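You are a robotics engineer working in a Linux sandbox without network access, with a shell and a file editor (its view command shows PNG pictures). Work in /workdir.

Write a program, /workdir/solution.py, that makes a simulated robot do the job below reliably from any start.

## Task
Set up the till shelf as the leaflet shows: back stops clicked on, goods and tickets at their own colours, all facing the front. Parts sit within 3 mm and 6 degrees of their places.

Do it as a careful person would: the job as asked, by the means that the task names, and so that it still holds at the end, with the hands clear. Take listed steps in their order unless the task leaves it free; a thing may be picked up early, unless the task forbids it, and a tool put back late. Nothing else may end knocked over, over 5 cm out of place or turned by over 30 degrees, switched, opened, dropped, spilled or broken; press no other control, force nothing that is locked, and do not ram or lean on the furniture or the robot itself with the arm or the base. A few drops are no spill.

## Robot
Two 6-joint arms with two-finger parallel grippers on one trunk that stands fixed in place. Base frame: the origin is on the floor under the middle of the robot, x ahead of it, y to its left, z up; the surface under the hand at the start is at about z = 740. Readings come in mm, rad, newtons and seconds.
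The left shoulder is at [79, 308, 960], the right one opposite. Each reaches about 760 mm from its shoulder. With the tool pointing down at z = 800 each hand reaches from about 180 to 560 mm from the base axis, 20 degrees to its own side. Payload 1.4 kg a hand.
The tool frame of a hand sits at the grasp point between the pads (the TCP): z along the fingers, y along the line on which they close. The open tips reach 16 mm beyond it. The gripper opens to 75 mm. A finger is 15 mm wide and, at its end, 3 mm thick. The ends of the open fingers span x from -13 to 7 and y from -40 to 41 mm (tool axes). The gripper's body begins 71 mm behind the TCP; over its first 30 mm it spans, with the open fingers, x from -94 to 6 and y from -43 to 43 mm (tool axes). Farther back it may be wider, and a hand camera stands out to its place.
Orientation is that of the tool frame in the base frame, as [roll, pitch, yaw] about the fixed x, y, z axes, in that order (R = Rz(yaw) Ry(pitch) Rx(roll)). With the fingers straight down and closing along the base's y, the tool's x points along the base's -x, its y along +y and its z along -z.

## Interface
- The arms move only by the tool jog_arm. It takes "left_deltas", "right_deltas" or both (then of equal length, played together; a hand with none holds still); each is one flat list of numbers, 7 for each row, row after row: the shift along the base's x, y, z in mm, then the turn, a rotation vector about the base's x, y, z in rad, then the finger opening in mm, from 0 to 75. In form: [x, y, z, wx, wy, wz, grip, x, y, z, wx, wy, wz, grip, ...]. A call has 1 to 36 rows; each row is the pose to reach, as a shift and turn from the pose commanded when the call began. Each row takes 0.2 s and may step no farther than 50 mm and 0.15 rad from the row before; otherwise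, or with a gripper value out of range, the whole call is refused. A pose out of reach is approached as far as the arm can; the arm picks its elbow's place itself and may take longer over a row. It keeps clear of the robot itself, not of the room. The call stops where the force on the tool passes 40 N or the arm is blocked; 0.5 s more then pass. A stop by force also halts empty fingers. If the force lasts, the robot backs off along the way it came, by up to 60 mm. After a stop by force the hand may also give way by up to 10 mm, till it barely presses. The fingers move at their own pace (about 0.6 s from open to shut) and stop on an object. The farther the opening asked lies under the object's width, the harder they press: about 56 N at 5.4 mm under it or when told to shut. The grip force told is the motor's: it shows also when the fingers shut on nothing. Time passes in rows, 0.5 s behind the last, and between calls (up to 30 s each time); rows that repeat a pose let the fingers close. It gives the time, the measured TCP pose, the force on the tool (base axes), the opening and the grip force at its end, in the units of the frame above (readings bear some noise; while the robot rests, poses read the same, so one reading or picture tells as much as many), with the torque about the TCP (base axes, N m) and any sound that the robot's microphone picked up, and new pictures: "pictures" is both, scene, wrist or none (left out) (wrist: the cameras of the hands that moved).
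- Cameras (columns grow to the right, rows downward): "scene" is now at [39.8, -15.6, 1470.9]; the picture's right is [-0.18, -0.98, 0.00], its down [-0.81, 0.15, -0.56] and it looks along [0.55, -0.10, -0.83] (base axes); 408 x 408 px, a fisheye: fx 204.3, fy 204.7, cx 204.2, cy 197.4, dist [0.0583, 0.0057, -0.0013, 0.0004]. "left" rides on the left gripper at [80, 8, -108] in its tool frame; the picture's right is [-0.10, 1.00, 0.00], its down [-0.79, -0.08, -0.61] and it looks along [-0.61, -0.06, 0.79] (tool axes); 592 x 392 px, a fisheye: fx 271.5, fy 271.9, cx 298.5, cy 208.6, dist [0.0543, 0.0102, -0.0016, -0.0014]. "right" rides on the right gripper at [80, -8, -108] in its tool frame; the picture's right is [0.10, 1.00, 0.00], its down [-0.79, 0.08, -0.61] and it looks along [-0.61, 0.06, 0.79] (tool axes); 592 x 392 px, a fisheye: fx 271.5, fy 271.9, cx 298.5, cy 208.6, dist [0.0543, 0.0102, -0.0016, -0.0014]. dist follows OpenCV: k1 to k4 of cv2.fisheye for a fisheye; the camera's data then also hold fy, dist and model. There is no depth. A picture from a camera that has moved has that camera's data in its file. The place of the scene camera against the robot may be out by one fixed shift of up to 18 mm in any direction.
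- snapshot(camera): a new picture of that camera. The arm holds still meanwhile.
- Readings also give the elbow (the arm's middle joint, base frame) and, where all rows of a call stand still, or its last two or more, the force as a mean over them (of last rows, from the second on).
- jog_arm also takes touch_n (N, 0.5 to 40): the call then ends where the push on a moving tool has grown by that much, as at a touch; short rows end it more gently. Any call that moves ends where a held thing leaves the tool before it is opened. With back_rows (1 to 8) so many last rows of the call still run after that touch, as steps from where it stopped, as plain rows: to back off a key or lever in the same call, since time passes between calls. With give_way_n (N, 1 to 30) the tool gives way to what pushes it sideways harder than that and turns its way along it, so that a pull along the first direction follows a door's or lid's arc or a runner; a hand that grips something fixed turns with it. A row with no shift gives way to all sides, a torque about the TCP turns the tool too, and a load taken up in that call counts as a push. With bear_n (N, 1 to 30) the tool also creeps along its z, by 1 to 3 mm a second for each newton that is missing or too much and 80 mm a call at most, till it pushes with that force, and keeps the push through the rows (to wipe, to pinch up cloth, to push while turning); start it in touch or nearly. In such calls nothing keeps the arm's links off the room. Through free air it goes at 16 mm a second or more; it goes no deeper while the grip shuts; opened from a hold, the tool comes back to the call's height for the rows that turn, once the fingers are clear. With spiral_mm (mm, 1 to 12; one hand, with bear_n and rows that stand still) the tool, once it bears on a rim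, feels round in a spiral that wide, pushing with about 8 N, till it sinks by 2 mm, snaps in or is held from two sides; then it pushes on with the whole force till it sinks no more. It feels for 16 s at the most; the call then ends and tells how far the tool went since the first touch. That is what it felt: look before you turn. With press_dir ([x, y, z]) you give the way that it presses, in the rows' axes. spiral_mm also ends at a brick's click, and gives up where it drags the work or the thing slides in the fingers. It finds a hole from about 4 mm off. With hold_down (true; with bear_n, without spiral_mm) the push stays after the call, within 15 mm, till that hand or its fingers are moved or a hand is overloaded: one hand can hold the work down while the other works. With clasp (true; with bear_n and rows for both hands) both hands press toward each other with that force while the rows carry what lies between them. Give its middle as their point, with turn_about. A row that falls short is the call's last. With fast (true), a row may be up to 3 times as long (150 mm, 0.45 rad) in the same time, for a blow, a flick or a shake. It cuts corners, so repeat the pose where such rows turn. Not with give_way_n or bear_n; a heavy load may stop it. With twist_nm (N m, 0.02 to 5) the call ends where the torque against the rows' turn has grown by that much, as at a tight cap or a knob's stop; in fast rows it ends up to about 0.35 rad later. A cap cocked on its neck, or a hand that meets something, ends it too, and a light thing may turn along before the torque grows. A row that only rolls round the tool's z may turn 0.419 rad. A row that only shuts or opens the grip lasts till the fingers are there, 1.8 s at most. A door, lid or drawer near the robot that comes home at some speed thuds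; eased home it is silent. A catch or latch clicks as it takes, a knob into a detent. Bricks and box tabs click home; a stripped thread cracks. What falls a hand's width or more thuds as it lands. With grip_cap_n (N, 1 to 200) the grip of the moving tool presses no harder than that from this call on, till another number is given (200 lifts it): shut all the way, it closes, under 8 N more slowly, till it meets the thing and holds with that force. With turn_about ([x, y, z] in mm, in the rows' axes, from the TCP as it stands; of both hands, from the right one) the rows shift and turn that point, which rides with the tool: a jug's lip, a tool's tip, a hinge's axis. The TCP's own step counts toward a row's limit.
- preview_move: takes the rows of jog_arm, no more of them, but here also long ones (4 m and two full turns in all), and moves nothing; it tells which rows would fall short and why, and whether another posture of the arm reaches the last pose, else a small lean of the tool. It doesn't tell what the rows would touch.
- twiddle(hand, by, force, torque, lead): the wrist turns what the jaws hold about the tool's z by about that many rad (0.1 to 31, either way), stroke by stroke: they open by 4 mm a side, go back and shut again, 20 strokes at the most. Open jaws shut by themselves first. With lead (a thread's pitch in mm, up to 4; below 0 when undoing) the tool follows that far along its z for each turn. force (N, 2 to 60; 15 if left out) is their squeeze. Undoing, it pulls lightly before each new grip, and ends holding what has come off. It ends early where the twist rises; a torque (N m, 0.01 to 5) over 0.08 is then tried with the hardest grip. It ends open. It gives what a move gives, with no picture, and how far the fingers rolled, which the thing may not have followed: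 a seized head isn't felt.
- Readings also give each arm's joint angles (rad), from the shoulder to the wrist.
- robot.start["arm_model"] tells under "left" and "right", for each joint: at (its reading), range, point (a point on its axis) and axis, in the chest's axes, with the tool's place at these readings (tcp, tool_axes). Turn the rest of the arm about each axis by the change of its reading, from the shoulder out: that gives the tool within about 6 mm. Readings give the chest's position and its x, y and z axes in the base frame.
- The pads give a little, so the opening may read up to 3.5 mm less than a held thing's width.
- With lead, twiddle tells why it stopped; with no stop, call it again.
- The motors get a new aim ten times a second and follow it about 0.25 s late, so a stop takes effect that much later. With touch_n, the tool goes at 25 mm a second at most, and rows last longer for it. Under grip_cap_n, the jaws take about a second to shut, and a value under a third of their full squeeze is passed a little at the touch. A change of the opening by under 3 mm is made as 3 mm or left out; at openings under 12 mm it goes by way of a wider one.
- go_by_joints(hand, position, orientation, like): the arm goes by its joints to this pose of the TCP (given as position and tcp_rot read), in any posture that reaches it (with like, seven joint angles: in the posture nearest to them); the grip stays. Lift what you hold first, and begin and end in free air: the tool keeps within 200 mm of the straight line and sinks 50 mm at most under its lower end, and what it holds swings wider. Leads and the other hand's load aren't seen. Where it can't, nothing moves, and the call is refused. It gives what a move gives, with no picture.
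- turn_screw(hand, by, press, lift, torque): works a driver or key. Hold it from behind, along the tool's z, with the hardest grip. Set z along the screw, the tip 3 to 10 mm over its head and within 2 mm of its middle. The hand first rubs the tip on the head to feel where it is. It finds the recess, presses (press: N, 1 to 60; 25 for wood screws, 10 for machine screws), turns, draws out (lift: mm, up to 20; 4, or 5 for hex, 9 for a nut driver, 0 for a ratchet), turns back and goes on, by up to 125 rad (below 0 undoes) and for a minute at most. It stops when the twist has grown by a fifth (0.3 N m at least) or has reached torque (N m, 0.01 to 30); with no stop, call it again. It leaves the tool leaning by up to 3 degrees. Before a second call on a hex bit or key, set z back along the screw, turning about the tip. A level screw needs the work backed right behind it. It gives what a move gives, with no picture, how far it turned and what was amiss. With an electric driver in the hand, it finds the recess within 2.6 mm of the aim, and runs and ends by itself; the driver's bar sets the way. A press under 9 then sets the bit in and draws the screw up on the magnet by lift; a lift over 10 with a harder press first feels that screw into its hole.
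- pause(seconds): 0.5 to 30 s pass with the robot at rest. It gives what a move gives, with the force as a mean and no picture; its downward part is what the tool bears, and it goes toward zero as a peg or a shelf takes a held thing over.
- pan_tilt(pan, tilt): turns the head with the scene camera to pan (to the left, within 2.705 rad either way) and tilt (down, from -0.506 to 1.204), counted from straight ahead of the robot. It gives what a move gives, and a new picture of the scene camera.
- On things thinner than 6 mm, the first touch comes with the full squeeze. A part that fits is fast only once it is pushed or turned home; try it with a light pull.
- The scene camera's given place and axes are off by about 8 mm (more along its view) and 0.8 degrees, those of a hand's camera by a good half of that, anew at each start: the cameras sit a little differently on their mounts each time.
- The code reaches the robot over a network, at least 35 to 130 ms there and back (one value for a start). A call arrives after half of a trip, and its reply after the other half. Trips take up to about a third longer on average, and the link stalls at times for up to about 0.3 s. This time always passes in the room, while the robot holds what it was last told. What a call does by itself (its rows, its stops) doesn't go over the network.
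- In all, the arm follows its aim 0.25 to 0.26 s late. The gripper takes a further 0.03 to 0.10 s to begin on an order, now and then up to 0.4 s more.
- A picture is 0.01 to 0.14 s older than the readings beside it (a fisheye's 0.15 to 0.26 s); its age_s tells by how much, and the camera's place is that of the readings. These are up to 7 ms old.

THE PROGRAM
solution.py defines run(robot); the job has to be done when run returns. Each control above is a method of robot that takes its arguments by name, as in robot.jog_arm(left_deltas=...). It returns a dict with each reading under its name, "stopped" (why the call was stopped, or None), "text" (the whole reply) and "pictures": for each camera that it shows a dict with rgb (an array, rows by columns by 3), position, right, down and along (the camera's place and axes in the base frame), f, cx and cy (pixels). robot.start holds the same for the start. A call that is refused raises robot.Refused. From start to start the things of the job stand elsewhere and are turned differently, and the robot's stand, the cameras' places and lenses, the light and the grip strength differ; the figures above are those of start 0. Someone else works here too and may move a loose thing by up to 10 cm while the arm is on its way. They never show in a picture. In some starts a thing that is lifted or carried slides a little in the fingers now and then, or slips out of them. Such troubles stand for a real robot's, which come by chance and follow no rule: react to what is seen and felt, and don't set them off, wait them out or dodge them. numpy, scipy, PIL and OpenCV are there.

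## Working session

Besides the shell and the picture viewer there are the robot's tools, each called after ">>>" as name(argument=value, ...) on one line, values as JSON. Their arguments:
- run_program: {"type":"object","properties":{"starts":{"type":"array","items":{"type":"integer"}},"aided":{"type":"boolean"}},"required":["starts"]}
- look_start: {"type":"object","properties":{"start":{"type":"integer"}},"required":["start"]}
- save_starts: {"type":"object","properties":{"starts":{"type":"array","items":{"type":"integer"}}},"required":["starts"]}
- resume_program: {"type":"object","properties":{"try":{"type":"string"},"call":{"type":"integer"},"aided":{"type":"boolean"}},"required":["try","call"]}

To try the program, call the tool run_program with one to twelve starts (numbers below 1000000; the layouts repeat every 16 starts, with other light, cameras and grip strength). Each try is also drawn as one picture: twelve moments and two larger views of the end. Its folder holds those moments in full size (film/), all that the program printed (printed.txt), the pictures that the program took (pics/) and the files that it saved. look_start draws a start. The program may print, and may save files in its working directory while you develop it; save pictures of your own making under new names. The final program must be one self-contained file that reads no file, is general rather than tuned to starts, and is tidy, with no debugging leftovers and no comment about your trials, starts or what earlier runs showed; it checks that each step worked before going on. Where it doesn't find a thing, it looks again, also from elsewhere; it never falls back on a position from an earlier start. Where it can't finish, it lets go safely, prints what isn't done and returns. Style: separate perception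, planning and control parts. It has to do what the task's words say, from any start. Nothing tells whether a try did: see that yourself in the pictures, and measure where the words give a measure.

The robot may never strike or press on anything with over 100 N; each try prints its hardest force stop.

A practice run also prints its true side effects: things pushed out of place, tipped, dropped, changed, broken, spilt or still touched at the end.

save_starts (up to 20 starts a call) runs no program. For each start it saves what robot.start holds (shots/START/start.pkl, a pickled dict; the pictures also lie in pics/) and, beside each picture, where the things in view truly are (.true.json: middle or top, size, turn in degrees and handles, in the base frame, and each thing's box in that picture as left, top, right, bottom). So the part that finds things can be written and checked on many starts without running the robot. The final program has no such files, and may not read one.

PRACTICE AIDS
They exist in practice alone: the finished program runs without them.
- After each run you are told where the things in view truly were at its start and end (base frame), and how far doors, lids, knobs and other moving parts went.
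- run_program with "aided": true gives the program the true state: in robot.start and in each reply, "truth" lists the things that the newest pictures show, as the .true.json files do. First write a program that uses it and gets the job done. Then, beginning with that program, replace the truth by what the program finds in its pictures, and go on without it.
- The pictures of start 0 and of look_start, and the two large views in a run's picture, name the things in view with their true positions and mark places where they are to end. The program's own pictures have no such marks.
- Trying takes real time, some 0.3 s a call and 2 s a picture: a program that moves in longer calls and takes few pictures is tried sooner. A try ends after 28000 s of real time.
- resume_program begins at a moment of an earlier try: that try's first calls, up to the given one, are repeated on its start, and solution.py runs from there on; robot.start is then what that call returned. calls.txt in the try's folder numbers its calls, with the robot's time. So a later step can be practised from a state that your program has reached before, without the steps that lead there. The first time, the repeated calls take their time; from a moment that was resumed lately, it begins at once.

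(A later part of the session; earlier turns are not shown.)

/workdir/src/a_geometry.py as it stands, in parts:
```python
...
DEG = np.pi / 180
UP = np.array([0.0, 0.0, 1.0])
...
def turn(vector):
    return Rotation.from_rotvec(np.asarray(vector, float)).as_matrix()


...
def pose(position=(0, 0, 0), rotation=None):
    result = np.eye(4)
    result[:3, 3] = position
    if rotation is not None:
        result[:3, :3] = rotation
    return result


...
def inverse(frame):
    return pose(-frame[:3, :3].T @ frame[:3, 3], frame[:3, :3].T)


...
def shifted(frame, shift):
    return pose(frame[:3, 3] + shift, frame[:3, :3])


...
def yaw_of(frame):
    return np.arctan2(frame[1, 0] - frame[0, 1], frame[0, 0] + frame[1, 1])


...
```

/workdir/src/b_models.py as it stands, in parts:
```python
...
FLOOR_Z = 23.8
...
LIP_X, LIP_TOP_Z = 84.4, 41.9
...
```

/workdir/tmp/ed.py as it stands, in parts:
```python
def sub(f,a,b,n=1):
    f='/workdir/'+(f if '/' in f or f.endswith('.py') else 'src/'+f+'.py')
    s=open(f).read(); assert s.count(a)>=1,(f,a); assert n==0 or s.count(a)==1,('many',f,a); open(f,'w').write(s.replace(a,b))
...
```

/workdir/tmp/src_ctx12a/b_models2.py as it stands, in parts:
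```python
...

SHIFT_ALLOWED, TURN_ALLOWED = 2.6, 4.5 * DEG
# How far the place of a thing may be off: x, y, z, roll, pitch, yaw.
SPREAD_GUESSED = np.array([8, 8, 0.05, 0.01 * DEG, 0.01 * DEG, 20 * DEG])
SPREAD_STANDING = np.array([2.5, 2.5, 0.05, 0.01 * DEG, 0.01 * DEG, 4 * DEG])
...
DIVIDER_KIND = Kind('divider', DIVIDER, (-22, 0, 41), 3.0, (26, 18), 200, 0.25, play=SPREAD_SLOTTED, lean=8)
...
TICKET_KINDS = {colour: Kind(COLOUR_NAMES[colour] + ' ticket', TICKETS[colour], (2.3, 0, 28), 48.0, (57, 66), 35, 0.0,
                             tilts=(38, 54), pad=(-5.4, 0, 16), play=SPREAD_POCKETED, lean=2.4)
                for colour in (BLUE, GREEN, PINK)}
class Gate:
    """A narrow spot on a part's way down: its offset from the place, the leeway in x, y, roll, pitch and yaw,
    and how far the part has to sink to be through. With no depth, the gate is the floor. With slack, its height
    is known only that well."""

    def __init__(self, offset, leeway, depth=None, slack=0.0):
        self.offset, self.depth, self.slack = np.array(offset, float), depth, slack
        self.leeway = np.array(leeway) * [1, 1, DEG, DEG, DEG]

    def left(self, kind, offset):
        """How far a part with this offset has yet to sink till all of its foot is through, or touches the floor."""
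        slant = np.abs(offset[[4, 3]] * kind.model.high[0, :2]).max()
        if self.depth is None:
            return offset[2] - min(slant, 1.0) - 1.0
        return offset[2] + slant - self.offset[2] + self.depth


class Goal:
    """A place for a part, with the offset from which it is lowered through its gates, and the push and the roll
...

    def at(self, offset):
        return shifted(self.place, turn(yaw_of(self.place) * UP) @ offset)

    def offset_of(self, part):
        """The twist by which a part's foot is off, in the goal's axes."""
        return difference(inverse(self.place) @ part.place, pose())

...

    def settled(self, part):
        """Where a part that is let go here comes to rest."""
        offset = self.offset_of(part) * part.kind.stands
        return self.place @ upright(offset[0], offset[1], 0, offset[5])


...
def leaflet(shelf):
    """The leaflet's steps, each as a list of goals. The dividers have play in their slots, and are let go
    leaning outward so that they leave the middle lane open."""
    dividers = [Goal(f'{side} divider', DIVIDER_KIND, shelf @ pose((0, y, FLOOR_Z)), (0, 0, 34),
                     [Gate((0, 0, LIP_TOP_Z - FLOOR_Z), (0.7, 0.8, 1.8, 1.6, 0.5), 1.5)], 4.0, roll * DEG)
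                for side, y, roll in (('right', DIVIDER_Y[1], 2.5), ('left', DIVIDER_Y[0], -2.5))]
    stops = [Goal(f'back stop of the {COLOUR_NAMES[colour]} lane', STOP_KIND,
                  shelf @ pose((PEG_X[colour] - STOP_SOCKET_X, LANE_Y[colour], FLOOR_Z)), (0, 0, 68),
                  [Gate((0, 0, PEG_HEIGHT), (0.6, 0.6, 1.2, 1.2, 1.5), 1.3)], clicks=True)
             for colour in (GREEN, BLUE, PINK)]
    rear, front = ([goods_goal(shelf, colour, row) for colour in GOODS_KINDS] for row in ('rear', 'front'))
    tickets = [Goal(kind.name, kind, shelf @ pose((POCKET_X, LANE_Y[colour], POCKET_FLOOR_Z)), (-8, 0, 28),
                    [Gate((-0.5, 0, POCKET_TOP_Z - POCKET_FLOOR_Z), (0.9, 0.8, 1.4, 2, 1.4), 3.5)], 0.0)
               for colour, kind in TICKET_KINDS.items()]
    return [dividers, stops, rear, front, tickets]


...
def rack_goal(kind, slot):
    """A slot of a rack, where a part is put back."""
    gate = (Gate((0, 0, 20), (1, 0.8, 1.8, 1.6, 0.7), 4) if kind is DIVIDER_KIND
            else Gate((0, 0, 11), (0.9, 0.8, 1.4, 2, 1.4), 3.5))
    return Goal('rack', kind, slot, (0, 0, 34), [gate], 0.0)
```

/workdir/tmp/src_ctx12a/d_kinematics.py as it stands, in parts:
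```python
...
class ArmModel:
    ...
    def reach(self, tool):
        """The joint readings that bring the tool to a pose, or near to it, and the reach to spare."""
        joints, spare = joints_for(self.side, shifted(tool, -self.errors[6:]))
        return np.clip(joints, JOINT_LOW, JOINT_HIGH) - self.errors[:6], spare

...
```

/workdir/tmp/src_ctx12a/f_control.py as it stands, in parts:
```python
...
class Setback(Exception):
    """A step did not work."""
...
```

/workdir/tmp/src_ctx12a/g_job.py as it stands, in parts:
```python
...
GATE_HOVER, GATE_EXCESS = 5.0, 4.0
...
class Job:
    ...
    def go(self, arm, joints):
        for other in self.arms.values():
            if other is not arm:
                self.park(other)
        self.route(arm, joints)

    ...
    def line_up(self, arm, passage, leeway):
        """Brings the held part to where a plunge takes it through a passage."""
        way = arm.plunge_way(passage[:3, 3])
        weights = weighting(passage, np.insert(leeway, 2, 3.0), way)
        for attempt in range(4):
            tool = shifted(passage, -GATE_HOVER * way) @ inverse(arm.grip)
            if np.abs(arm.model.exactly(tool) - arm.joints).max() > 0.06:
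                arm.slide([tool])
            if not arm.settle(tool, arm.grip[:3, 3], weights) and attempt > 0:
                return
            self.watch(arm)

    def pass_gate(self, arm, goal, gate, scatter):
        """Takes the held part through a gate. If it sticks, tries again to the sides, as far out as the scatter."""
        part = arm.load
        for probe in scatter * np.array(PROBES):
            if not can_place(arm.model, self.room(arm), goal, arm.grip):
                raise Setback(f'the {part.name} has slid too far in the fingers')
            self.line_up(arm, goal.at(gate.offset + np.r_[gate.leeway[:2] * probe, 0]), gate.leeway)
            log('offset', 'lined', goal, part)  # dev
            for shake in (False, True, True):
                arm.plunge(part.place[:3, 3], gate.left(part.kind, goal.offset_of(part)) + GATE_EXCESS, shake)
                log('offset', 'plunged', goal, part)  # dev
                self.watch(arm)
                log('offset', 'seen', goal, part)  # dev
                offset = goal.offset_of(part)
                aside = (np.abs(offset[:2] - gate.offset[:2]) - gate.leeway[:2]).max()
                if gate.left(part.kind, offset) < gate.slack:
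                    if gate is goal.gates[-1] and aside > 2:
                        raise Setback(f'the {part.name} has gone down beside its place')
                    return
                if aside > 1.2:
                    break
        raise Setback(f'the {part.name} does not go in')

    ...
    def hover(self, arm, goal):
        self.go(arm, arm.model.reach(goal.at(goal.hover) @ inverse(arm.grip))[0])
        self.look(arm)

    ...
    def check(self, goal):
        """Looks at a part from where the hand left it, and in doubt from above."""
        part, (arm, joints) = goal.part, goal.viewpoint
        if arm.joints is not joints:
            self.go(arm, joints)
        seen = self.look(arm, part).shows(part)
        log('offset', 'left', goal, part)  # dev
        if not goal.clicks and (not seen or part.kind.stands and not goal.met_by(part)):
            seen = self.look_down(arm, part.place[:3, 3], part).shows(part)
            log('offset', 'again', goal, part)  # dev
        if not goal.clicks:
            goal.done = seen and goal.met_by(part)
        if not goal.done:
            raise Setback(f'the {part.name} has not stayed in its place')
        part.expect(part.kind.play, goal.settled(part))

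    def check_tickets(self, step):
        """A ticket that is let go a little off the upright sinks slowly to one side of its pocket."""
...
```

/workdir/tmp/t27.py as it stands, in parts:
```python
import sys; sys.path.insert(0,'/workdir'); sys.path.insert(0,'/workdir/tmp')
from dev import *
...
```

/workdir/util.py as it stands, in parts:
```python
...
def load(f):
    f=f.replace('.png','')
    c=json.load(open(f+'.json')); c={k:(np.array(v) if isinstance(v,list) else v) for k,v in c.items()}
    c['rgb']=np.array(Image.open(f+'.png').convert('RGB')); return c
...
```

```bash
cd /workdir && grep -h "ticket" runs/026_start32/log.txt runs/027_start17/log.txt runs/027_start38/log.txt | grep -E "OFF (seated|left|again)|LEAN|TOP|ABOVE" | cut -c1-170 | sed 's/  */ /g' | head -70; cat exp14.py exp15.py exp16.py | head -120
```

```text
 26 36.9 OFF seated blue ticket [0.3 0.3 0.3] [-0.2 0.3 -0.2] T err [0.1 0.3 0.3] yaw -0/0 tilt 0/0
 32 44.5 OFF left blue ticket [-0.0 0.3 0.0] [-0.0 1.4 -0.1] T err [ 0.2 0.3 -0.0] yaw -0/0 tilt 1/0
 48 63.5 OFF seated blue ticket [ 0.1 -0.3 1.6] [0.1 0.3 0.1] T err [-0.1 0.7 -0.5] yaw 0/0 tilt 0/0
 55 72.5 OFF left blue ticket [-0.0 -0.3 0.0] [ 0.1 1.0 -0.1] T err [ 0.0 0.7 -0.0] yaw -0/0 tilt 1/0
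 73 91.5 OFF seated blue ticket [-0.0 0.2 0.0] [ 0.2 -0.2 -0.1] T err [-0.4 0.1 -0.0] yaw -0/0 tilt 0/1
 79 98.9 OFF left blue ticket [-0.0 0.2 0.0] [ 0.0 1.1 -0.1] T err [ 0.0 0.2 -0.0] yaw -0/0 tilt 1/0
 97 118.2 OFF seated blue ticket [ 0.1 -0.1 -0.0] [-0.0 -0.1 0.1] T err [-0.3 -0.1 -0.1] yaw 0/0 tilt 0/1
 103 125.7 OFF left blue ticket [-0.1 0.0 -0.0] [ 0.0 -4.3 -0.1] T err [ 0.0 0.0 -0.1] yaw -0/0 tilt 4/6
 105 129.3 OFF again blue ticket [ 5.3 -5.9 -9.8] [ 0.6 -0.5 -0.0] T err [ 6.8 -6.1 -9.8] yaw -0/0 tilt 1/6
 124 154.2 OFF seated blue ticket [-0.5 0.4 -0.4] [ 0.1 0.3 -0.1] T err [ 0.2 0.4 -0.5] yaw -0/0 tilt 0/3
 131 163.0 OFF left blue ticket [-0.0 0.3 0.0] [-0.0 -2.7 -0.1] T err [-0.4 0.4 -0.1] yaw -0/0 tilt 3/4
 148 183.0 OFF seated blue ticket [ 0.0 -0.3 1.0] [-0.2 0.3 0.1] T err [-0.2 -0.3 -0.0] yaw 0/0 tilt 0/0
 154 190.3 OFF left blue ticket [-0.1 -0.1 -0.0] [ 0.1 -3.7 -0.1] T err [ 0.3 -0.1 -0.1] yaw -0/0 tilt 4/5
 156 193.8 OFF again blue ticket [-0.0 -0.1 -0.0] [ 0.0 -1.3 -0.1] T err [ 1.1 -0.1 -0.1] yaw -0/0 tilt 1/5
 173 214.2 OFF seated blue ticket [-0.4 0.2 1.6] [-0.3 0.3 0.1] T err [-0.6 0.3 -0.5] yaw 0/0 tilt 0/1
 179 221.5 OFF left blue ticket [-0.1 0.2 0.0] [ 0.0 -3.0 -0.2] T err [ 0.5 0.2 -0.1] yaw -0/0 tilt 3/4
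 193 236.8 OFF seated blue ticket [-0.7 -0.2 0.8] [0.1 0.0 0.1] T err [-0.1 -0.3 -0.3] yaw 0/0 tilt 0/1
 200 245.5 OFF left blue ticket [-0.1 -0.2 0.0] [ 0.1 0.0 -0.2] T err [ 0.6 0.8 -0.0] yaw -0/0 tilt 0/0
 214 261.4 OFF seated blue ticket [-0.1 -0.4 -0.1] [ 0.1 -0.3 -0.0] T err [ 0.4 0.5 -0.1] yaw -0/0 tilt 0/0
 220 268.4 OFF left blue ticket [-0.0 -0.3 0.0] [ 0.1 0.2 -0.1] T err [-0.3 0.7 -0.0] yaw -0/0 tilt 0/0
 235 284.3 OFF seated blue ticket [-0.1 -0.3 0.0] [ 0.0 -0.2 -0.1] T err [ 0.4 -0.3 -0.0] yaw -0/0 tilt 0/0
 241 291.7 OFF left blue ticket [-0.1 0.0 -0.0] [ 0.0 -2.5 -0.1] T err [-0.3 0.0 -0.1] yaw -0/0 tilt 3/3
 257 309.3 OFF seated blue ticket [-0.2 -0.4 -0.0] [-0.0 -0.1 -0.1] T err [-0.6 0.6 -0.1] yaw -0/0 tilt 0/1
 264 318.1 OFF left blue ticket [-0.1 -0.2 -0.0] [ 0.0 -3.7 -0.1] T err [ 0.2 -0.2 -0.1] yaw -0/0 tilt 4/5
 266 321.6 OFF again blue ticket [-0.1 -0.1 -0.0] [ 0.0 -1.1 -0.1] T err [ 1.2 -0.1 -0.1] yaw -0/0 tilt 1/5
 283 342.6 OFF seated blue ticket [-0.2 -0.2 -0.0] [ 0.1 -0.0 0.0] T err [ 0.4 -0.2 -0.1] yaw 0/0 tilt 0/2
 289 349.7 OFF left blue ticket [-0.0 0.1 0.0] [ 0.0 0.7 -0.0] T err [-0.1 0.1 -0.0] yaw -0/0 tilt 1/0
 303 364.8 OFF seated blue ticket [-0.2 -0.3 0.6] [ 0.0 -0.1 -0.2] T err [-0.6 -0.3 -0.4] yaw -0/0 tilt 0/1
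 309 372.2 OFF left blue ticket [-0.1 -0.2 -0.0] [ 0.1 -3.5 -0.1] T err [ 0.3 0.8 -0.1] yaw -0/0 tilt 3/5
 311 375.6 OFF again blue ticket [-0.0 -0.2 0.0] [ 0.0 -1.1 -0.1] T err [ 1.2 0.8 -0.1] yaw -0/0 tilt 1/5
 328 396.9 OFF seated blue ticket [-0.2 -0.3 0.5] [-0.0 0.0 0.1] T err [-0.5 -0.3 -0.5] yaw 0/0 tilt 0/1
 335 406.3 OFF left blue ticket [-0.1 0.1 -0.0] [ 0.0 -2.9 -0.1] T err [ 0.5 0.1 -0.1] yaw -0/0 tilt 3/4
 350 422.8 OFF seated blue ticket [-0.6 -0.2 0.1] [ 0.2 -0.1 -0.0] T err [-0.0 -0.3 0.1] yaw -0/0 tilt 0/1
 356 430.3 OFF left blue ticket [-0.1 -0.1 0.0] [ 0.0 -1.6 -0.2] T err [-0.0 -0.1 -0.1] yaw -0/0 tilt 2/2
 358 502.6 OFF seated blue ticket [ 0.1 0.4 -0.1] [-0.0 -0.1 -0.1] T err [ 0.7 0.4 -0.1] yaw -0/0 tilt 0/1
 361 506.4 OFF left blue ticket [-0.1 0.4 0.0] [ 0.0 0.3 -0.2] T err [-0.3 0.4 0.1] yaw -0/0 tilt 0/0
 379 533.0 OFF seated green ticket [ 0.2 -0.3 0.0] [ 0.1 0.1 -0.2] T err [-0.1 -0.2 0.1] yaw -0/0 tilt 0/0
 382 536.9 OFF left green ticket [-0.0 -0.2 0.0] [ 0.0 -0.0 -0.1] T err [-0.4 -0.1 0.1] yaw -0/0 tilt 0/0
 397 560.1 OFF seated pink ticket [0.2 0.2 6.8] [ 0.8 -0.7 -0.0] T err [-0.4 -0.2 -0.2] yaw -0/0 tilt 1/1
 400 564.0 OFF left pink ticket [ 0.3 -0.1 0.0] [ 0.0 -4.6 -0.1] T err [-0.7 -0.2 -0.0] yaw -0/0 tilt 5/4
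 417 583.6 OFF seated pink ticket [0.1 0.2 2.2] [ 0.2 0.2 -0.0] T err [-0.2 -0.0 0.3] yaw -0/0 tilt 0/1
 420 587.3 OFF left pink ticket [ 0.0 0.0 -0.0] [ 0.0 -0.6 -0.0] T err [-0.6 -0.1 0.0] yaw -0/0 tilt 1/0
 422 618.5 OFF left pink ticket [ 0.1 -0.1 -0.0] [ 0.0 -1.3 -0.1] T err [-0.7 -0.2 0.0] yaw -0/0 tilt 1/0
 424 621.7 OFF left green ticket [-0.1 -0.2 0.0] [ 0.1 0.3 -0.1] T err [-0.3 -0.1 0.1] yaw -0/0 tilt 0/0
 426 624.2 OFF left blue ticket [ 0.0 0.4 -0.0] [-0.0 -0.8 -0.1] T err [-0.6 0.4 0.0] yaw -0/0 tilt 1/0
 450 569.5 OFF seated blue ticket [-0.3 0.4 0.8] [ 0.0 -0.1 -0.0] T err [-0.6 0.4 -0.2] yaw -0/0 tilt 0/0
 453 573.4 OFF left blue ticket [-0.1 0.3 0.0] [ 0.0 0.2 -0.2] T err [-0.3 0.3 0.1] yaw -0/0 tilt 0/0
 469 598.7 OFF seated green ticket [ 0.2 -0.1 -0.0] [ 0.1 0.0 -0.1] T err [-0.1 -0.0 0.0] yaw -0/0 tilt 0/0
 472 602.6 OFF left green ticket [-0.1 -0.1 0.0] [ 0.1 0.8 -0.2] T err [-0.1 -0.0 0.1] yaw -0/0 tilt 1/0
 984 1212.6 OFF seated pink ticket [-1.5 0.5 0.3] [-0.1 0.2 0.2] T err [-1.8 -0.5 0.4] yaw 0/-1 tilt 0/2
 987 1216.2 OFF left pink ticket [ 0.0 0.2 -0.0] [ 0.0 -1.5 -0.2] T err [-0.9 -0.9 0.0] yaw -0/-1 tilt 2/1
 989 1247.3 OFF left pink ticket [ 0.2 -0.3 -0.0] [ 0.1 -3.4 -0.3] T err [-1.4 -1.5 0.0] yaw -0/-1 tilt 3/1
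LIMIT = 480
_V = [0]
def _tt(tag):
    t = [t for t in _TRUE['all'] if t['name'] == 'blue price ticket']
    return '%s %s' % (tag, ('%d(%d,%d)' % (t[0]['tilt'], t[0]['centre'][0], t[0]['centre'][2])) if t else '?')
def _let_go(self, opening):
    v = _V[0] % 3; _V[0] += 1; out = [_tt('held')]
    self.load, self.weight = None, 0.0
    self.set_opening(0, grip_cap_n=(1, 1, 4)[v]); out.append(_tt('relaxed %.1f' % self.opening))
    self.robot.pause(seconds=0.5); out.append(_tt('later'))
    if v == 1:
        self.set_opening(51); out.append(_tt('ajar %.1f' % self.opening))
    self.set_opening(opening); out.append(_tt('open %.1f' % self.opening))
    self.robot.pause(seconds=1.0); out.append(_tt('later'))
    _w('REL', 'ABC'[v], *out)
Arm.let_go = _let_go
def _run(robot):
    job = Job(robot)
    for arm in job.arms.values():
        arm.jump(PARKED[arm.side]); arm.parked = True
    job.survey()
    goal = job.steps[-1][0]; goal.seat = goal.at((0, 0, -0.5))
    for r in range(25):
        goal.done = False
        job.attempt(goal.name, job.carry, goal)
        if _NOW[0] > 430: break
LIMIT = 900; ONLY = ['rear']
def mouth(goal, dividers): return 0.0
_truth0 = _truth
def _truth(part): return _truth0(part) if part else ''
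_DROPPED = set(); _lower = Job.lower
def _dropping(self, arm, goal):
    part = arm.load
    if part.kind not in _DROPPED:
        _DROPPED.add(part.kind)
        rng = np.random.default_rng(int(abs(self.robot.start['left_position'][0]) * 10) + len(_DROPPED))
        spots = resting_spots(self.bench.things, part, 600)
        for _ in range(300):
            spot = spots[rng.integers(min(25, len(spots)))]; a = rng.uniform(0, 2 * np.pi)
            if part.kind is GOODS_KINDS[BLUE]: R = turn(rng.uniform(-2, 2) * UP) @ turn((0, -45 * DEG, 0))
            else: R = turn(np.array([np.cos(a), np.sin(a), 0]) * 48 * DEG) @ turn(rng.uniform(-1, 1) * UP)
            place = shifted(lying(part.model, R, spot), 12 * UP); tool = place @ inverse(arm.grip)
            flat = lying(part.model, turn(42 * DEG * unit(np.cross(UP, R[:, 2]))) @ R, spot + 35 * unit(R[:2, 2]))
            room = self.room(arm)
            if arm.model.reach(tool)[1] > 10 and room.clearance([tool], hand_balls(75))[0] > 15 and all(t.model.distance(apply(inverse(t.place) @ flat, part.kind.skin[:, :3])).min() > 12 for t in self.bench.things if t is not part): break
        self.go(arm, arm.model.reach(tool)[0]); arm.set_opening(75); arm.opening = 0
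        _w('DROPPED', part.name, np.rint(spot), R[:, 2])
        raise Setback('dropped on purpose')
    return _lower(self, arm, goal)
Job.lower = _dropping
LIMIT = 1300; ONLY = ['divider', 'stop', 'rear', 'front']
_truth0 = _truth
def _truth(part): return _truth0(part) if part else ''
_DROPPED = set(); _hover = Job.hover; _rows0 = Arm._rows
def _dropping(self, arm, goal):
    part = arm.load
    rng = np.random.default_rng(int(abs(self.robot.start['left_position'][0]) * 10) + len(goal.name) + ord(goal.name[-1]))
    if part.kind in GOODS_KINDS.values() and part.kind not in _DROPPED and goal in self.goals and (goal.name.startswith('front') or rng.random() < 0.5):
        _DROPPED.add(part.kind); share = rng.uniform(0.15, 0.85); done = []
        def rows(tools):
            r, fast = _rows0(arm, tools); n = len(r) // 7; k = int(share * n)
            if not done:
                done.append(1); _w('DROPPED', part.name, 'row', k, 'of', n, np.rint(tools[k][:3, 3]))
                r = r[:7 * min(k + 3, n)]
                for i in range(k, len(r) // 7): r[7 * i + 6] = 75.0
                reply = self.robot.jog_arm(**{arm.side + '_deltas': r}, fast=fast); arm._read(reply)
                arm.command = arm.read_tool if reply['stopped'] else tools[len(r) // 7 - 1]
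                arm.opening = 0; arm.parked = False
                raise Setback('dropped on purpose')
        for other in self.arms.values():
            if other is not arm: self.park(other)
        arm._rows = rows
        try: return _hover(self, arm, goal)
        finally: del arm._rows
    return _hover(self, arm, goal)
Job.hover = _dropping
```

```bash
cd /workdir && cat src/c_vision2.py src/c_vision3.py
```

```text
DESK_AREA = np.array([[240.0, -620.0], [800.0, 800.0]])
FARTHEST_X, SEEK_RADIUS, HUNT_RADIUS = 750.0, 160.0, 300.0
SUPPORT_NEEDED, POINTS_NEEDED, MERIT_NEEDED = 0.4, 22, 1.45


def level_shifts(radius):
    steps = np.linspace(-radius, radius, 11)
    return grid(steps, steps, [0])


class Thing:
    """A model at a place. A fit may take it from its anchor, or else from its last place, by its spread
    about its pivot. A thing that is fixed has no spread."""

    def __init__(self, name, model, place, spread=None):
        self.name, self.model, self.place, self.spread = name, model, place, spread
        self.anchor, self.pivot = None, pose()


class View:
    """Fits a camera and things to one picture. Riders are things that move with the camera."""

    def __init__(self, picture, camera, doubt, things, riders=(), fitted=None):
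        self.picture, self.camera, self.riders = picture, camera, list(riders)
        self.things, self.fitted = list(things) + self.riders, fitted
        self.expected, self.doubt, self.doubt_left = camera, doubt, doubt
        self.support, self.count = {}, {}

    def scene(self):
        return [(thing.model, thing.place) for thing in self.things]

    def outline(self, thing, spacing=3.5):
        return Outline(self.picture, self.camera, self.scene(), self.things.index(thing), spacing)

    def colour_fit(self, thing):
        """How well the colours of the thing's faces fit the picture, from 0 to 1."""
        corners = self.picture.project(apply(inverse(self.camera) @ thing.place, thing.model.points))
        pixels = grid(*np.linspace(corners.min(0), corners.max(0), 22).T)
        pixels = pixels[self.picture.shows(pixels)]
        _, owner, _, colour = cast(self.scene(), self.camera, self.picture.rays(pixels))
        own = owner == self.things.index(thing)
        return self.picture.chance_at(pixels[own], colour[own]).sum() / (own.sum() + 3)

    def coloured_outline(self, thing, spacing):
        outline = self.outline(thing, spacing)
        outline.keep(outline.before != outline.behind)
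        return outline

    def traced(self):
        return [thing for thing in self.fitted or self.things if len(thing.model.edges)]

    def shows(self, thing):
        return self.count.get(thing, 0) >= POINTS_NEEDED and self.support[thing] >= SUPPORT_NEEDED

    def merit(self, thing):
        return self.support.get(thing, 0) + self.colour_fit(thing)

    def lacks(self, thing):
        return self.count.get(thing, 0) >= POINTS_NEEDED and self.support[thing] < SUPPORT_NEEDED

    def move_camera(self, camera):
        for rider in self.riders:
            rider.place = camera @ inverse(self.camera) @ rider.place
            if rider.anchor is not None:
                rider.anchor = camera @ inverse(self.camera) @ rider.anchor
        self.camera = camera

    def steer(self, reach):
        """Turns the camera by the shift of the picture, up to reach pixels, that fits best."""
        steps = np.arange(-reach, reach + 1, 3.0)
        shifts, scores, seen = grid(steps, steps), 0, [np.empty((0, 2))]
        for thing in self.traced():
            if thing not in self.riders:
                outline = self.coloured_outline(thing, 7)
                pixels, normals = outline.seen(self.picture, inverse(self.camera) @ thing.place)
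                scores = scores + outline.agreement(self.picture, pixels + shifts[:, None], normals, 3.5).sum(1)
                seen.append(pixels)
        pixels = np.vstack(seen)
        if len(pixels) > 10:
            shift = shifts[np.argmax(scores * (1 - 0.15 * np.sum(shifts ** 2, 1) / reach ** 2))]
            correction = Rotation.align_vectors(self.picture.rays(pixels), self.picture.rays(pixels + shift))[0]
            self.move_camera(self.camera @ pose(rotation=correction.as_matrix()))

    def rank_places(self, thing, places, shifts):
        """Each of these places with its best shift, as (outline's score, place), the best fit first."""
        to_camera, results = inverse(self.camera), []
        pixel = norm(apply(places[0], thing.model.centre) - self.camera[:3, 3]) / self.picture.focal[0]
        gaps = {max(1.5, gap / pixel) for gap in (1.2, 3.5)}
        for thing.place in places:
            outline = self.coloured_outline(thing, 2 if pixel > 2 else 4)
            _, normals = outline.seen(self.picture, to_camera @ thing.place)
            pixels = self.picture.project(apply(to_camera, apply(thing.place, outline.points) + shifts[:, None]))
            scores = sum(outline.agreement(self.picture, pixels, normals, gap).sum(1) for gap in gaps)
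            score = scores.max() / len(gaps) / (len(normals) + 12)
            thing.place = shifted(thing.place, shifts[scores.argmax()])
            results.append((score + self.colour_fit(thing), score, thing.place))
        return [result[1:] for result in sorted(results, key=lambda result: -result[0])]

    def try_places(self, thing, places, shifts):
        """Puts the thing at the best of these places, and gives its outline's score."""
        score, thing.place = self.rank_places(thing, places, shifts)[0]
        return score

    def try_standing(self, thing, spot, radius, yaws):
        return self.try_places(thing, standing(spot, yaws), level_shifts(radius))

    def fallen_places(self, part, spot, rise):
        """The best few ways for a part to lie over a spot, so far above the desk: flat, or with an end propped up."""
        sight = self.camera[:3, 3] - np.r_[spot, DESK_Z + 30]
        raised = np.r_[spot, 0] + rise * sight / sight[2]
        flat = self.rank_places(part, [shifted(place, raised) for place in part.kind.fallen], level_shifts(35))
        places = [shifted(lying(part.model, turn(slope * np.cross(place[:3, 2], UP)) @ place[:3, :3],
                                apply(place, part.model.centre)[:2]), rise * UP)
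                  for _, place in flat[:10] for slope in np.array([0, 13, 26, 40, -15, -30]) * DEG]
        return [place for _, place in self.rank_places(part, places, level_shifts(22))[:4]]

    def place_roughly(self, thing, radius, yaws):
        """Moves a standing thing to the best fit near its place, if there is a fair one."""
        place = thing.place
        if self.try_standing(thing, place[:2, 3], radius, yaws) < 0.3:
            thing.place = place

    def likely_spots(self, thing, count=4):
        """Free spots on the desk where the picture has the thing's colour."""
        spots = grid(*(np.arange(low, high, 8.0) for low, high in DESK_AREA.T))
        for other in self.things:
            if other is not thing and other not in self.riders:
                inside = apply(inverse(other.place), np.c_[spots, np.full(len(spots), DESK_Z + 10)])
                near = np.flatnonzero(np.linalg.norm(inside - other.model.centre, axis=1) < other.model.radius + 20)
                spots = np.delete(spots, near[other.model.distance(inside[near]) < 14], 0)
        half = thing.model.high[0] - thing.model.low[0]
        core = grid([-0.2 * half[0], 0.2 * half[0]], [-0.22 * half[1], 0.22 * half[1]],
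                    np.linspace(0.1, 0.92, 5) * half[2])
        pixels = self.picture.project(apply(inverse(self.camera), np.c_[spots, np.full(len(spots), DESK_Z)][:, None]
                                            + core))
        inside = self.picture.shows(pixels, 0)
        own, white = ((self.picture.chance_at(pixels, colour) * inside).mean(1)
                      for colour in (thing.model.colours[0], PALE))
        scores = own + 0.7 * np.minimum(white, own) * (PALE in thing.model.colours)
        found = []
        while len(found) < count and scores.max() > 0.25:
            found.append(spots[scores.argmax()])
            scores[np.linalg.norm(spots - found[-1], axis=1) < 35] = 0
        return found

    def stray_spots(self, model, count=3):
        """Spots on the desk under patches of a model's colour that none of the things accounts for."""
        spots = grid(*(np.arange(low, high, 6.0) for low, high in DESK_AREA.T), [DESK_Z + 30])
        pixels = self.picture.project(apply(inverse(self.camera), spots))
        chosen = np.flatnonzero(self.picture.shows(pixels) & (self.picture.chance_at(pixels, model.colours[0]) > 0.6))
        for shift in grid([-2, 2], [-2, 2]):
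            colours = cast(self.scene(), self.camera, self.picture.rays(pixels[chosen] + shift))[3]
            chosen = chosen[~np.isin(colours, (model.colours[0], SLATE))]
        spots, found = spots[chosen[:2000], :2], []
        while len(found) < count and len(spots):
            near = np.linalg.norm(spots[:, None] - spots, axis=2) < 65
            patch = near[near.sum(1).argmax()]
            if patch.sum() < 12:
                break
            found.append(spots[patch].mean(0))
            spots = spots[~patch]
        return [spot for spot in found if spot[0] < FARTHEST_X]

    def find_standing(self, part, yaws):
        """Searches the desk for a part, and gives the score."""
        best, best_place = 0.0, part.place
        for spot in self.likely_spots(part, 6):
            score = self.try_standing(part, spot, 20, yaws)
            if score > best and not any(part.overlaps(thing) for thing in self.things if thing is not part):
                best, best_place = score, part.place
        part.place = best_place
        return best

    def refine(self, reaches):
        """Fits the camera and all places at once. What the picture does not bear out stays where it was."""
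        frame = lambda thing: self.camera if thing in self.riders else np.eye(4)
        before = {thing: inverse(frame(thing)) @ thing.place for thing in self.traced()}
        for index, reach in enumerate(reaches):
            if index in (0, len(reaches) // 2):
                outlines = {thing: self.outline(thing) for thing in before}
                outlines = {thing: outline for thing, outline in outlines.items() if len(outline.points) > 3}
            matches = {thing: outline.match(self.picture, inverse(self.camera) @ thing.place, reach)
                       for thing, outline in outlines.items()}
            for _ in range(2):
                priors = {thing: frame(thing) @ before[thing] if thing.anchor is None else thing.anchor
                          for thing in outlines}
                misses = self._step(outlines, matches, priors, max(0.5, reach / 3))
        self.support, self.count = {}, {}
        for thing, outline in outlines.items():
            coloured = (outline.before != outline.behind) & outline.clean
            self.count[thing] = int(coloured.sum())
            self.support[thing] = float(np.sum((np.abs(misses[thing]) < 1) * np.minimum(2 * matches[thing][2], 1)
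                                               * coloured) / max(coloured.sum(), 1))
            if not self.shows(thing):
                thing.place = frame(thing) @ before[thing]

    def _step(self, outlines, matches, priors, softness):
        free = [thing for thing in outlines if thing.spread is not None]
        columns = {thing: np.arange(6) + 6 * (i + 1) for i, thing in enumerate(free)}
        normal, pull, misses = np.zeros((6 * len(free) + 6,) * 2), np.zeros(6 * len(free) + 6), {}
        normal[:6, :6] = np.linalg.inv(self.doubt)
        pull[:6] = normal[:6, :6] @ difference(self.expected, self.camera)
        for thing in free:
            axes = np.kron(np.eye(2), (thing.place @ thing.pivot)[:3, :3] if thing in self.riders else np.eye(3))
            firmness = axes / thing.spread ** 2 @ axes.T
            normal[np.ix_(columns[thing], columns[thing])] = firmness
            pull[columns[thing]] = firmness @ difference(priors[thing] @ thing.pivot, thing.place @ thing.pivot)
        for thing, outline in outlines.items():
            normals, found, trust = matches[thing]
            points = apply(thing.place, outline.points)
            pixels, rates = pixel_rates(self.picture, apply(inverse(self.camera), points), normals)
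            rates = rates @ self.camera[:3, :3].T
            misses[thing] = np.sum((found - pixels) * normals, 1)
            weights = trust / (1 + (misses[thing] / softness) ** 2) / (1 + outline.crowd / 15) / softness
            slopes = -np.c_[rates, np.cross(points - self.camera[:3, 3], rates)] * (thing not in self.riders)
            used = np.arange(6)
            if thing in columns:
                slopes = np.c_[slopes, rates, np.cross(points - (thing.place @ thing.pivot)[:3, 3], rates)]
                used = np.r_[used, columns[thing]]
            normal[np.ix_(used, used)] += slopes.T @ (slopes * weights[:, None])
            pull[used] += slopes.T @ (weights * misses[thing])
        covariance = np.linalg.inv(normal)
        change = covariance @ pull
        for thing in free:
            thing.place = nudged(thing.place @ thing.pivot, change[columns[thing]]) @ inverse(thing.pivot)
        self.move_camera(nudged(self.camera, change[:6]))
        self.doubt_left = covariance[:6, :6]
        return misses


def find_shelf(picture):
    """The rough place of the shelf, by its three stripes, and how well they fit."""
    points = np.vstack([grid(np.linspace(-62, 62, 5), [y - 16, y + 16], [FLOOR_Z]) for y in LANE_Y.values()])
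    colours = np.repeat(list(LANE_Y), 10)
    spots = grid(*(np.arange(low, high, 8.0) for low, high in DESK_AREA.T), [DESK_Z])
    best, best_place = 0.0, None
    for yaw in np.arange(-40, 41, 10) * DEG:
        seen = apply(inverse(picture.reported), spots[:, None] + points @ turn((0, 0, yaw)).T)
        scores = picture.chance_at(picture.project(seen), colours).mean(1)
        if scores.max() > best:
            best, best_place = scores.max(), upright(*spots[scores > scores.max() - 0.04].mean(0), yaw)
    return best_place, best


def nominal_mount(side):
    """The hand camera's pose in the tool's frame, and its doubt."""
    sign = 1 if side == 'left' else -1
    u, _, v = np.linalg.svd(np.c_[[-0.10 * sign, 1, 0], [-0.79, -0.08 * sign, -0.61], [-0.61, -0.06 * sign, 0.79]])
    doubt = np.eye(6) * (0.45 * DEG) ** 2
    doubt[:3, :3] = u @ v @ np.diag([3.0, 3.0, 7.0]) ** 2 @ (u @ v).T
    return pose((80, 8 * sign, -108), u @ v), doubt


def measure_mount(picture, side, opening):
    """The hand camera's true pose in the tool's frame, from the outlines of the fingers."""
    fingers = Thing('fingers', Model([Solid(shape, DARK) for shape in finger_shapes(opening)]), pose())
    body = Thing('hand', Model([Solid(block((-94, 12), (-75, 75), (-110, -50)), MASKED, traced=False)]), pose())
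    view = View(picture, *nominal_mount(side), [fingers, body])
    view.refine((22, 16, 12, 8))
    view.refine((6, 4, 3, 2, 1.5, 1.5))
    return view.camera
class Part(Thing):
    """A thing to be put on the shelf. Its hold is the point where it is held, with y from finger to finger."""

    def __init__(self, kind, place, spread):
        super().__init__(kind.name, kind.model, place)
        self.kind, self.home, self.hold = kind, place, pose(kind.hold)
        self.expect(spread)

    def expect(self, spread, anchor=None):
        """Sets how the part may move from now on. It turns about its hold, about its middle if it has fallen,
        or else about its foot, half way down a slot."""
        self.spread, self.anchor = spread, anchor
        if spread is SPREAD_HELD or spread is SPREAD_SLIPPED:
            self.pivot = self.hold
        else:
            self.pivot = pose(self.model.centre if spread is SPREAD_FALLEN else 5 * UP)

    def set_loose(self):
        self.expect(SPREAD_FALLEN if lies(self.place) else SPREAD_STANDING)

    def loose(self):
        return any(self.spread is spread for spread in (SPREAD_GUESSED, SPREAD_STANDING, SPREAD_FALLEN))

    def astray(self):
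        """Whether it lies, or stands turned away."""
        return lies(self.place) or abs(yaw_of(self.place)) > 55 * DEG

    def middle(self):
        return apply(self.place, self.model.centre)

    def overlaps(self, other):
        core = self.model.centre + 0.7 * (self.kind.skin[:, :3] - self.model.centre)
        return other.model.distance(apply(inverse(other.place) @ self.place, core)).min() < 0

    def steady_among(self, others):
        """Whether its middle lies over the points where it touches the desk or the other things."""
        points = apply(self.place, self.kind.skin[:, :3])
        gaps = [other.model.distance(apply(inverse(other.place), points)) for other in others]
        touching = points[np.min([points[:, 2] - DESK_Z, *gaps], 0) < 8]
        spans = (touching - self.middle())[:, :2] @ [np.cos(ALL_YAWS), np.sin(ALL_YAWS)]
        return spans.max(0, initial=-np.inf).min() > -8


@functools.lru_cache(maxsize=None)
def hand_mask(opening):
    shapes = finger_shapes(opening, 1.2) + [block((-94, 12), (-75, 75), (-110, -50))]
    return Model([Solid(shape, MASKED, traced=False) for shape in shapes])


class Bench:
    """What is known of the shelf and the parts. All places count from the shelf as it was first seen."""

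    def __init__(self, picture, place):
        self.shelf = Thing('shelf', SHELF, place, np.array([30, 30, 0.05, 1e-4, 1e-4, 0.2]))
        view = View(picture, picture.reported, np.diag([1, 1, 8, 0.6 * DEG, 0.6 * DEG, 0.3 * DEG]) ** 2, [self.shelf])
        view.refine((4, 3, 2, 2, 1.5, 1.5))
        self.shelf.spread, place = None, self.shelf.place
        self.scene_error = inverse(picture.reported) @ view.camera
        self.parts = [Part(DIVIDER_KIND, place @ pose((0, y, RACK_Z)), SPREAD_RACKED) for y in DIVIDER_RACK_Y]
        slots = [place @ pose((x, TICKET_RACK_Y, RACK_Z)) for x in TICKET_RACK_X]
        face = grid([-1.5], np.linspace(-20, 20, 9), [32, 36, 40])
        seen = [picture.project(apply(inverse(view.camera) @ slot, face)) for slot in slots]
        colours = max(itertools.permutations(TICKET_KINDS),
                      key=lambda order: sum(picture.chance_at(*pair).sum() for pair in zip(seen, order)))
        self.parts += [Part(TICKET_KINDS[colour], slot, SPREAD_RACKED) for colour, slot in zip(colours, slots)]
        self.things = [self.shelf, Thing('racks', RACKS, place)] + self.parts
        for part in self.parts:
            part.expect(SPREAD_RACKED, part.place)

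    def add(self, part):
        self.parts.append(part)
        self.things.append(part)

    def forget(self, part):
        """Gives up what was known of a part's place. One that needs a rack is to be looked for there."""
        if part.kind.stands:
            self.parts.remove(part)
            self.things.remove(part)
        else:
            part.place = part.home
            part.expect(SPREAD_ADRIFT, part.home)

    def discover(self, view, kind, spot):
        """Looks around a spot for one more part of this kind, and tells whether there is one."""
        part = Part(kind, pose(), SPREAD_GUESSED)
        found = self.locate(view, part, spot, HUNT_RADIUS)
        if found:
            self.add(part)
        return found

    def missing(self, goals):
        kinds = [goal.kind for goal in goals]
        for part in self.parts:
            kinds.remove(part.kind)
        return kinds

    def scene_view(self, picture):
        doubt = np.diag([1, 1, 1, 0.3 * DEG, 0.3 * DEG, 0.3 * DEG]) ** 2
        view = View(picture, picture.reported @ self.scene_error, doubt, [self.shelf])
        view.refine((3, 2, 1.5, 1.5))
        view.things = list(self.things)
        return view

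    def search(self, view, kinds):
        """Looks over the desk for parts of these kinds, and adds those that it finds."""
        found = []
        for kind in sorted(kinds, key=lambda kind: -kind.model.high[:, 2].max()):
            part = Part(kind, pose(), SPREAD_GUESSED)
            view.things.append(part)
            if view.find_standing(part, np.array([-30, 0, 30]) * DEG) > 0.2:
                found.append(part)
            else:
                view.things.remove(part)
        for part in found:
            score = view.try_standing(part, part.place[:2, 3], 8, np.arange(-45, 46, 15) * DEG)
            if score > 0.27 and not any(part.overlaps(thing) for thing in self.things):
                self.add(part)

    def rises(self, spot):
        """How far above the desk a part may lie that has fallen near a spot."""
        x, y, _ = apply(inverse(self.shelf.place), np.r_[spot, DESK_Z])
        return (0, FLOOR_Z, 50, FLOOR_Z + DIVIDER_HEIGHT) if abs(x) < 150 and -150 < y < 330 else (0,)

    def locate(self, view, part, near, radius):
        """Puts a part at its best fit among all ways to stand or lie near a spot, and tells whether it has one.
        It is more likely to stand, and less likely to lean on something unknown."""
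        others = [thing for thing in self.things if thing not in view.riders and thing is not part]
        rest = View(view.picture, view.camera, view.doubt_left, others, view.riders)
        trial = View(view.picture, view.camera, view.doubt_left, others + [part], view.riders, [part])
        wanted = lambda spot: norm(spot - near[:2]) < radius
        guesses = [(place, SPREAD_GUESSED) for spot in filter(wanted, rest.likely_spots(part))
                   for _, place in trial.rank_places(part, standing(spot, ALL_YAWS), level_shifts(20))[:3]]
        guesses += [(place, SPREAD_FALLEN) for spot in filter(wanted, rest.stray_spots(part.model))
                    for rise in self.rises(spot) for place in trial.fallen_places(part, spot, rise)]
        fits = []
        for part.place, spread in guesses:
            part.expect(spread)
            trial.refine((10, 10, 8, 8, 6, 6, 6, 4, 4, 3, 2, 1.5))
            if (trial.shows(part) and lies(part.place) == (spread is SPREAD_FALLEN)
                    and not any(part.overlaps(thing) for thing in others)):
                odds = 0.3 if spread is SPREAD_GUESSED else 0 if part.steady_among(others) else -0.25
                fits.append((trial.merit(part) + odds, part.place))
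            log('located', part, part.middle(), trial)  # dev
            trial.move_camera(view.camera)
        fits = [fit for fit in fits if fit[0] > MERIT_NEEDED]
        if fits:
            part.place = max(fits, key=lambda fit: fit[0])[1]
            part.set_loose()
        return bool(fits)

    def seek(self, view, part):
        """Searches around a part's place for a better fit, and tells whether there is one."""
        place, spread, anchor = part.place, part.spread, part.anchor
        merit, loose, middle, lay = view.merit(part), part.loose(), part.middle(), lies(place)
        others = [thing for thing in view.things if thing not in view.riders]
        placed = any(view.shows(thing) for thing in others if thing is not part)
        trial = View(view.picture, view.camera, view.doubt_left if placed else view.doubt, others, view.riders, [part])
        strained, found = False, True
        if part in view.riders:
            hold = place @ part.hold
            strained = np.abs(difference(inverse(anchor @ part.hold) @ hold, pose()) / spread).max() > 2.5
            steps = np.arange(-14, 15, 2.0)
            places = [hold @ pose(rotation=turn((0, angle, 0))) @ inverse(part.hold)
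                      for angle in np.arange(-30, 31, 6) * DEG]
            if not view.shows(part) or not strained:
                trial.try_places(part, places, grid(steps, [0], steps) @ hold[:3, :3].T)
            part.expect(SPREAD_SLIPPED)
        elif not loose:
            trial.try_places(part, [place], grid(np.arange(-6, 7, 2), np.arange(-6, 7, 1), np.arange(-12, 13, 2)))
            part.expect(SPREAD_ADRIFT)
        elif not part.astray() and (trial.try_standing(part, place[:2, 3], 15, np.arange(-60, 61, 12) * DEG) >= 0.4
                                    or view.shows(part)):
            part.expect(SPREAD_GUESSED)
        else:
            found = self.locate(view, part, middle, SEEK_RADIUS)
        trial.refine((6, 4, 3, 2, 1.5))
        gain_needed = -0.03 if strained else 0.2 if loose and lay else 0.1
        gain_needed += 0 if loose else 0.01 * lean_of(inverse(place) @ part.place) / DEG
        better = found and trial.shows(part) and trial.merit(part) > merit + gain_needed
        log('sought', part, place, view, trial, better)  # dev
        if not better:
            trial.move_camera(view.camera)
            part.place = place
            part.expect(spread, anchor)
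        elif loose:
            part.set_loose()
        else:
            part.expect(spread, part.place if part in view.riders else None)
        view.camera = trial.camera
        return better

    def look(self, arm, picture, focus=None):
        """Fits a hand camera's picture, and updates the arm's model, its grip and the places of the parts.
        A divider is seen end-on, where many places fit alike, so it is not sought without need."""
        camera, doubt, _ = arm.model.camera(arm.joints)
        riders = [Thing('hand', hand_mask(round(arm.opening)), arm.tool())]
        if arm.load:
            arm.load.expect(SPREAD_HELD, arm.tool() @ arm.first_grip)
            riders.append(arm.load)
        sights = {thing: apply(inverse(camera) @ thing.place, thing.model.centre) for thing in self.things}
        things = [thing for thing, sight in sights.items() if thing is not arm.load and norm(sight) < 620
                  and sight[2] + thing.model.radius > 0.4 * norm(sight)]
        near = sorted((part for part in self.parts if part in things and norm(sights[part]) < 420),
                      key=lambda part: norm(sights[part]))
        view = View(picture, camera, doubt, things, riders)
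        if not arm.model.calibrated:
            view.steer(66)
            view.refine((12, 10, 8, 6))
        for part in near:
            if part.spread is SPREAD_GUESSED:
                view.place_roughly(part, 14, np.arange(-48, 49, 12) * DEG)
        view.refine((8, 6, 4, 3, 2, 1.5))
        doubtful = [part for part in near if part is focus and part.kind is not DIVIDER_KIND
                    or part.loose() and view.count.get(part, 0) > 60 and view.support[part] < 0.2]
        doubtful += [part for part in riders[1:] if part.kind is not DIVIDER_KIND or view.lacks(part)]
        if [part for part in doubtful if self.seek(view, part)]:
            view.refine((4, 3, 2, 1.5))
        log('look', arm, view, camera, focus)  # dev
        if any(view.shows(thing) for thing in things):
            arm.model.learn(arm.joints, view)
            arm.model.calibrated |= view.shows(self.shelf)
        if arm.load:
            to_tool = arm.model.mount @ inverse(view.camera)
            arm.grip, arm.first_grip = to_tool @ arm.load.place, to_tool @ arm.load.anchor
        for part in near:
            if part.spread is SPREAD_GUESSED and view.shows(part):
                part.expect(SPREAD_STANDING)
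        return view
```

```bash
cd /workdir && cat tmp/ed.py && cat > tmp/e40.py <<'EOF'
import sys; sys.path.insert(0,'/workdir/tmp')
from ed import *
B='src/b_models2.py'; G='src/g_job.py'
sub(B,'''    and how far the part has to sink to be through. With no depth, the gate is the floor. With slack, its height
    is known only that well."""

    def __init__(self, offset, leeway, depth=None, slack=0.0):
        self.offset, self.depth, self.slack = np.array(offset, float), depth, slack
''','''    and how far the part has to sink to be through. With no depth, the gate is the floor. With slack, its height
    is known only that well. The part comes to it with the given pitch."""

    def __init__(self, offset, leeway, depth=None, slack=0.0, pitch=0.0):
        self.offset, self.depth, self.slack, self.pitch = np.array(offset, float), depth, slack, pitch
''')
sub(B,'''    def at(self, offset):
        return shifted(self.place, turn(yaw_of(self.place) * UP) @ offset)
''','''    def at(self, offset, pitch=0.0):
        return shifted(self.place, turn(yaw_of(self.place) * UP) @ offset) @ pose(rotation=turn((0, pitch, 0)))
''')
sub(B,'''    def settled(self, part):
''','''    def lean_against(self, part):
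        """Has a part that has tipped here go in anew leaning the other way."""
        gate = self.gates[-1]
        gate.pitch = np.clip(gate.pitch - COUNTER_LEAN * np.sign(self.offset_of(part)[4]), -LEAN_LIMIT, LEAN_LIMIT)
        self.seat = self.at((0, 0, 0), gate.pitch)

    def settled(self, part):
''')
sub(B,'''SHIFT_ALLOWED, TURN_ALLOWED = 2.6, 4.5 * DEG
''','''SHIFT_ALLOWED, TURN_ALLOWED = 2.6, 4.5 * DEG
DIVIDER_PITCH, COUNTER_LEAN, LEAN_LIMIT = -3 * DEG, 1.3 * DEG, 3 * DEG
''')
sub(B,'''    """The leaflet's steps, each as a list of goals. The dividers have play in their slots, and are let go
    leaning outward so that they leave the middle lane open."""
    dividers = [Goal(f'{side} divider', DIVIDER_KIND, shelf @ pose((0, y, FLOOR_Z)), (0, 0, 34),
                     [Gate((0, 0, LIP_TOP_Z - FLOOR_Z), (0.7, 0.8, 1.8, 1.6, 0.5), 1.5)], 4.0, roll * DEG)
''','''    """The leaflet's steps, each as a list of goals. The dividers go in with the front end first, as the hand draws
    back while it sinks. They have play in their slots, and are let go leaning outward to leave the middle lane open."""
    slot = Gate((0, 0, LIP_TOP_Z - FLOOR_Z), (0.7, 0.8, 1.8, 1.2, 0.5), 1.5, pitch=DIVIDER_PITCH)
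    dividers = [Goal(f'{side} divider', DIVIDER_KIND, shelf @ pose((0, y, FLOOR_Z)), (0, 0, 34), [slot], 4.0, roll * DEG)
''')
sub(B,'''Gate((0, 0, 20), (1, 0.8, 1.8, 1.6, 0.7), 4) if''','''Gate((0, 0, 20), (1, 0.8, 1.8, 1.2, 0.7), 4, pitch=DIVIDER_PITCH) if''')
sub(G,'''        for attempt in range(4):
            tool = shifted(passage, -GATE_HOVER * way) @ inverse(arm.grip)
''','''        height = GATE_HOVER + abs(passage[2, 0]) * arm.load.model.high[0, 0]
        for attempt in range(4):
            tool = shifted(passage, -height * way) @ inverse(arm.grip)
''')
sub(G,'''goal.at(gate.offset + np.r_[gate.leeway[:2] * probe, 0]), gate.leeway)''','''goal.at(gate.offset + np.r_[gate.leeway[:2] * probe, 0], gate.pitch), gate.leeway)''')
sub(G,'''        self.go(arm, arm.model.reach(goal.at(goal.hover) @ inverse(arm.grip))[0])''','''        self.go(arm, arm.model.reach(goal.at(goal.hover, goal.gates[0].pitch) @ inverse(arm.grip))[0])''')
sub(G,'''        if not goal.done:
            raise Setback(f'the {part.name} has not stayed in its place')
''','''        if not goal.done:
            if part.kind in TICKET_KINDS.values():
                goal.lean_against(part)
            raise Setback(f'the {part.name} has not stayed in its place')
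''')
EOF
python tmp/e40.py && python build.py "ONLY=['divider']" && awk 'length>120{print FILENAME": "FNR}' src/*.py
```

```text
def sub(f,a,b,n=1):
    f='/workdir/'+(f if '/' in f or f.endswith('.py') else 'src/'+f+'.py')
    s=open(f).read(); assert s.count(a)>=1,(f,a); assert n==0 or s.count(a)==1,('many',f,a); open(f,'w').write(s.replace(a,b))
def between(f,a,b,new):
    """replaces from the start of a up to (not including) b"""
    f='/workdir/'+(f if '/' in f or f.endswith('.py') else 'src/'+f+'.py')
    s=open(f).read(); i=s.index(a); j=s.index(b,i+1) if b else len(s); open(f,'w').write(s[:i]+new+s[j:])
src/b_models2.py: 130
src/e_planning.py: 214
src/g_job.py: 423
```

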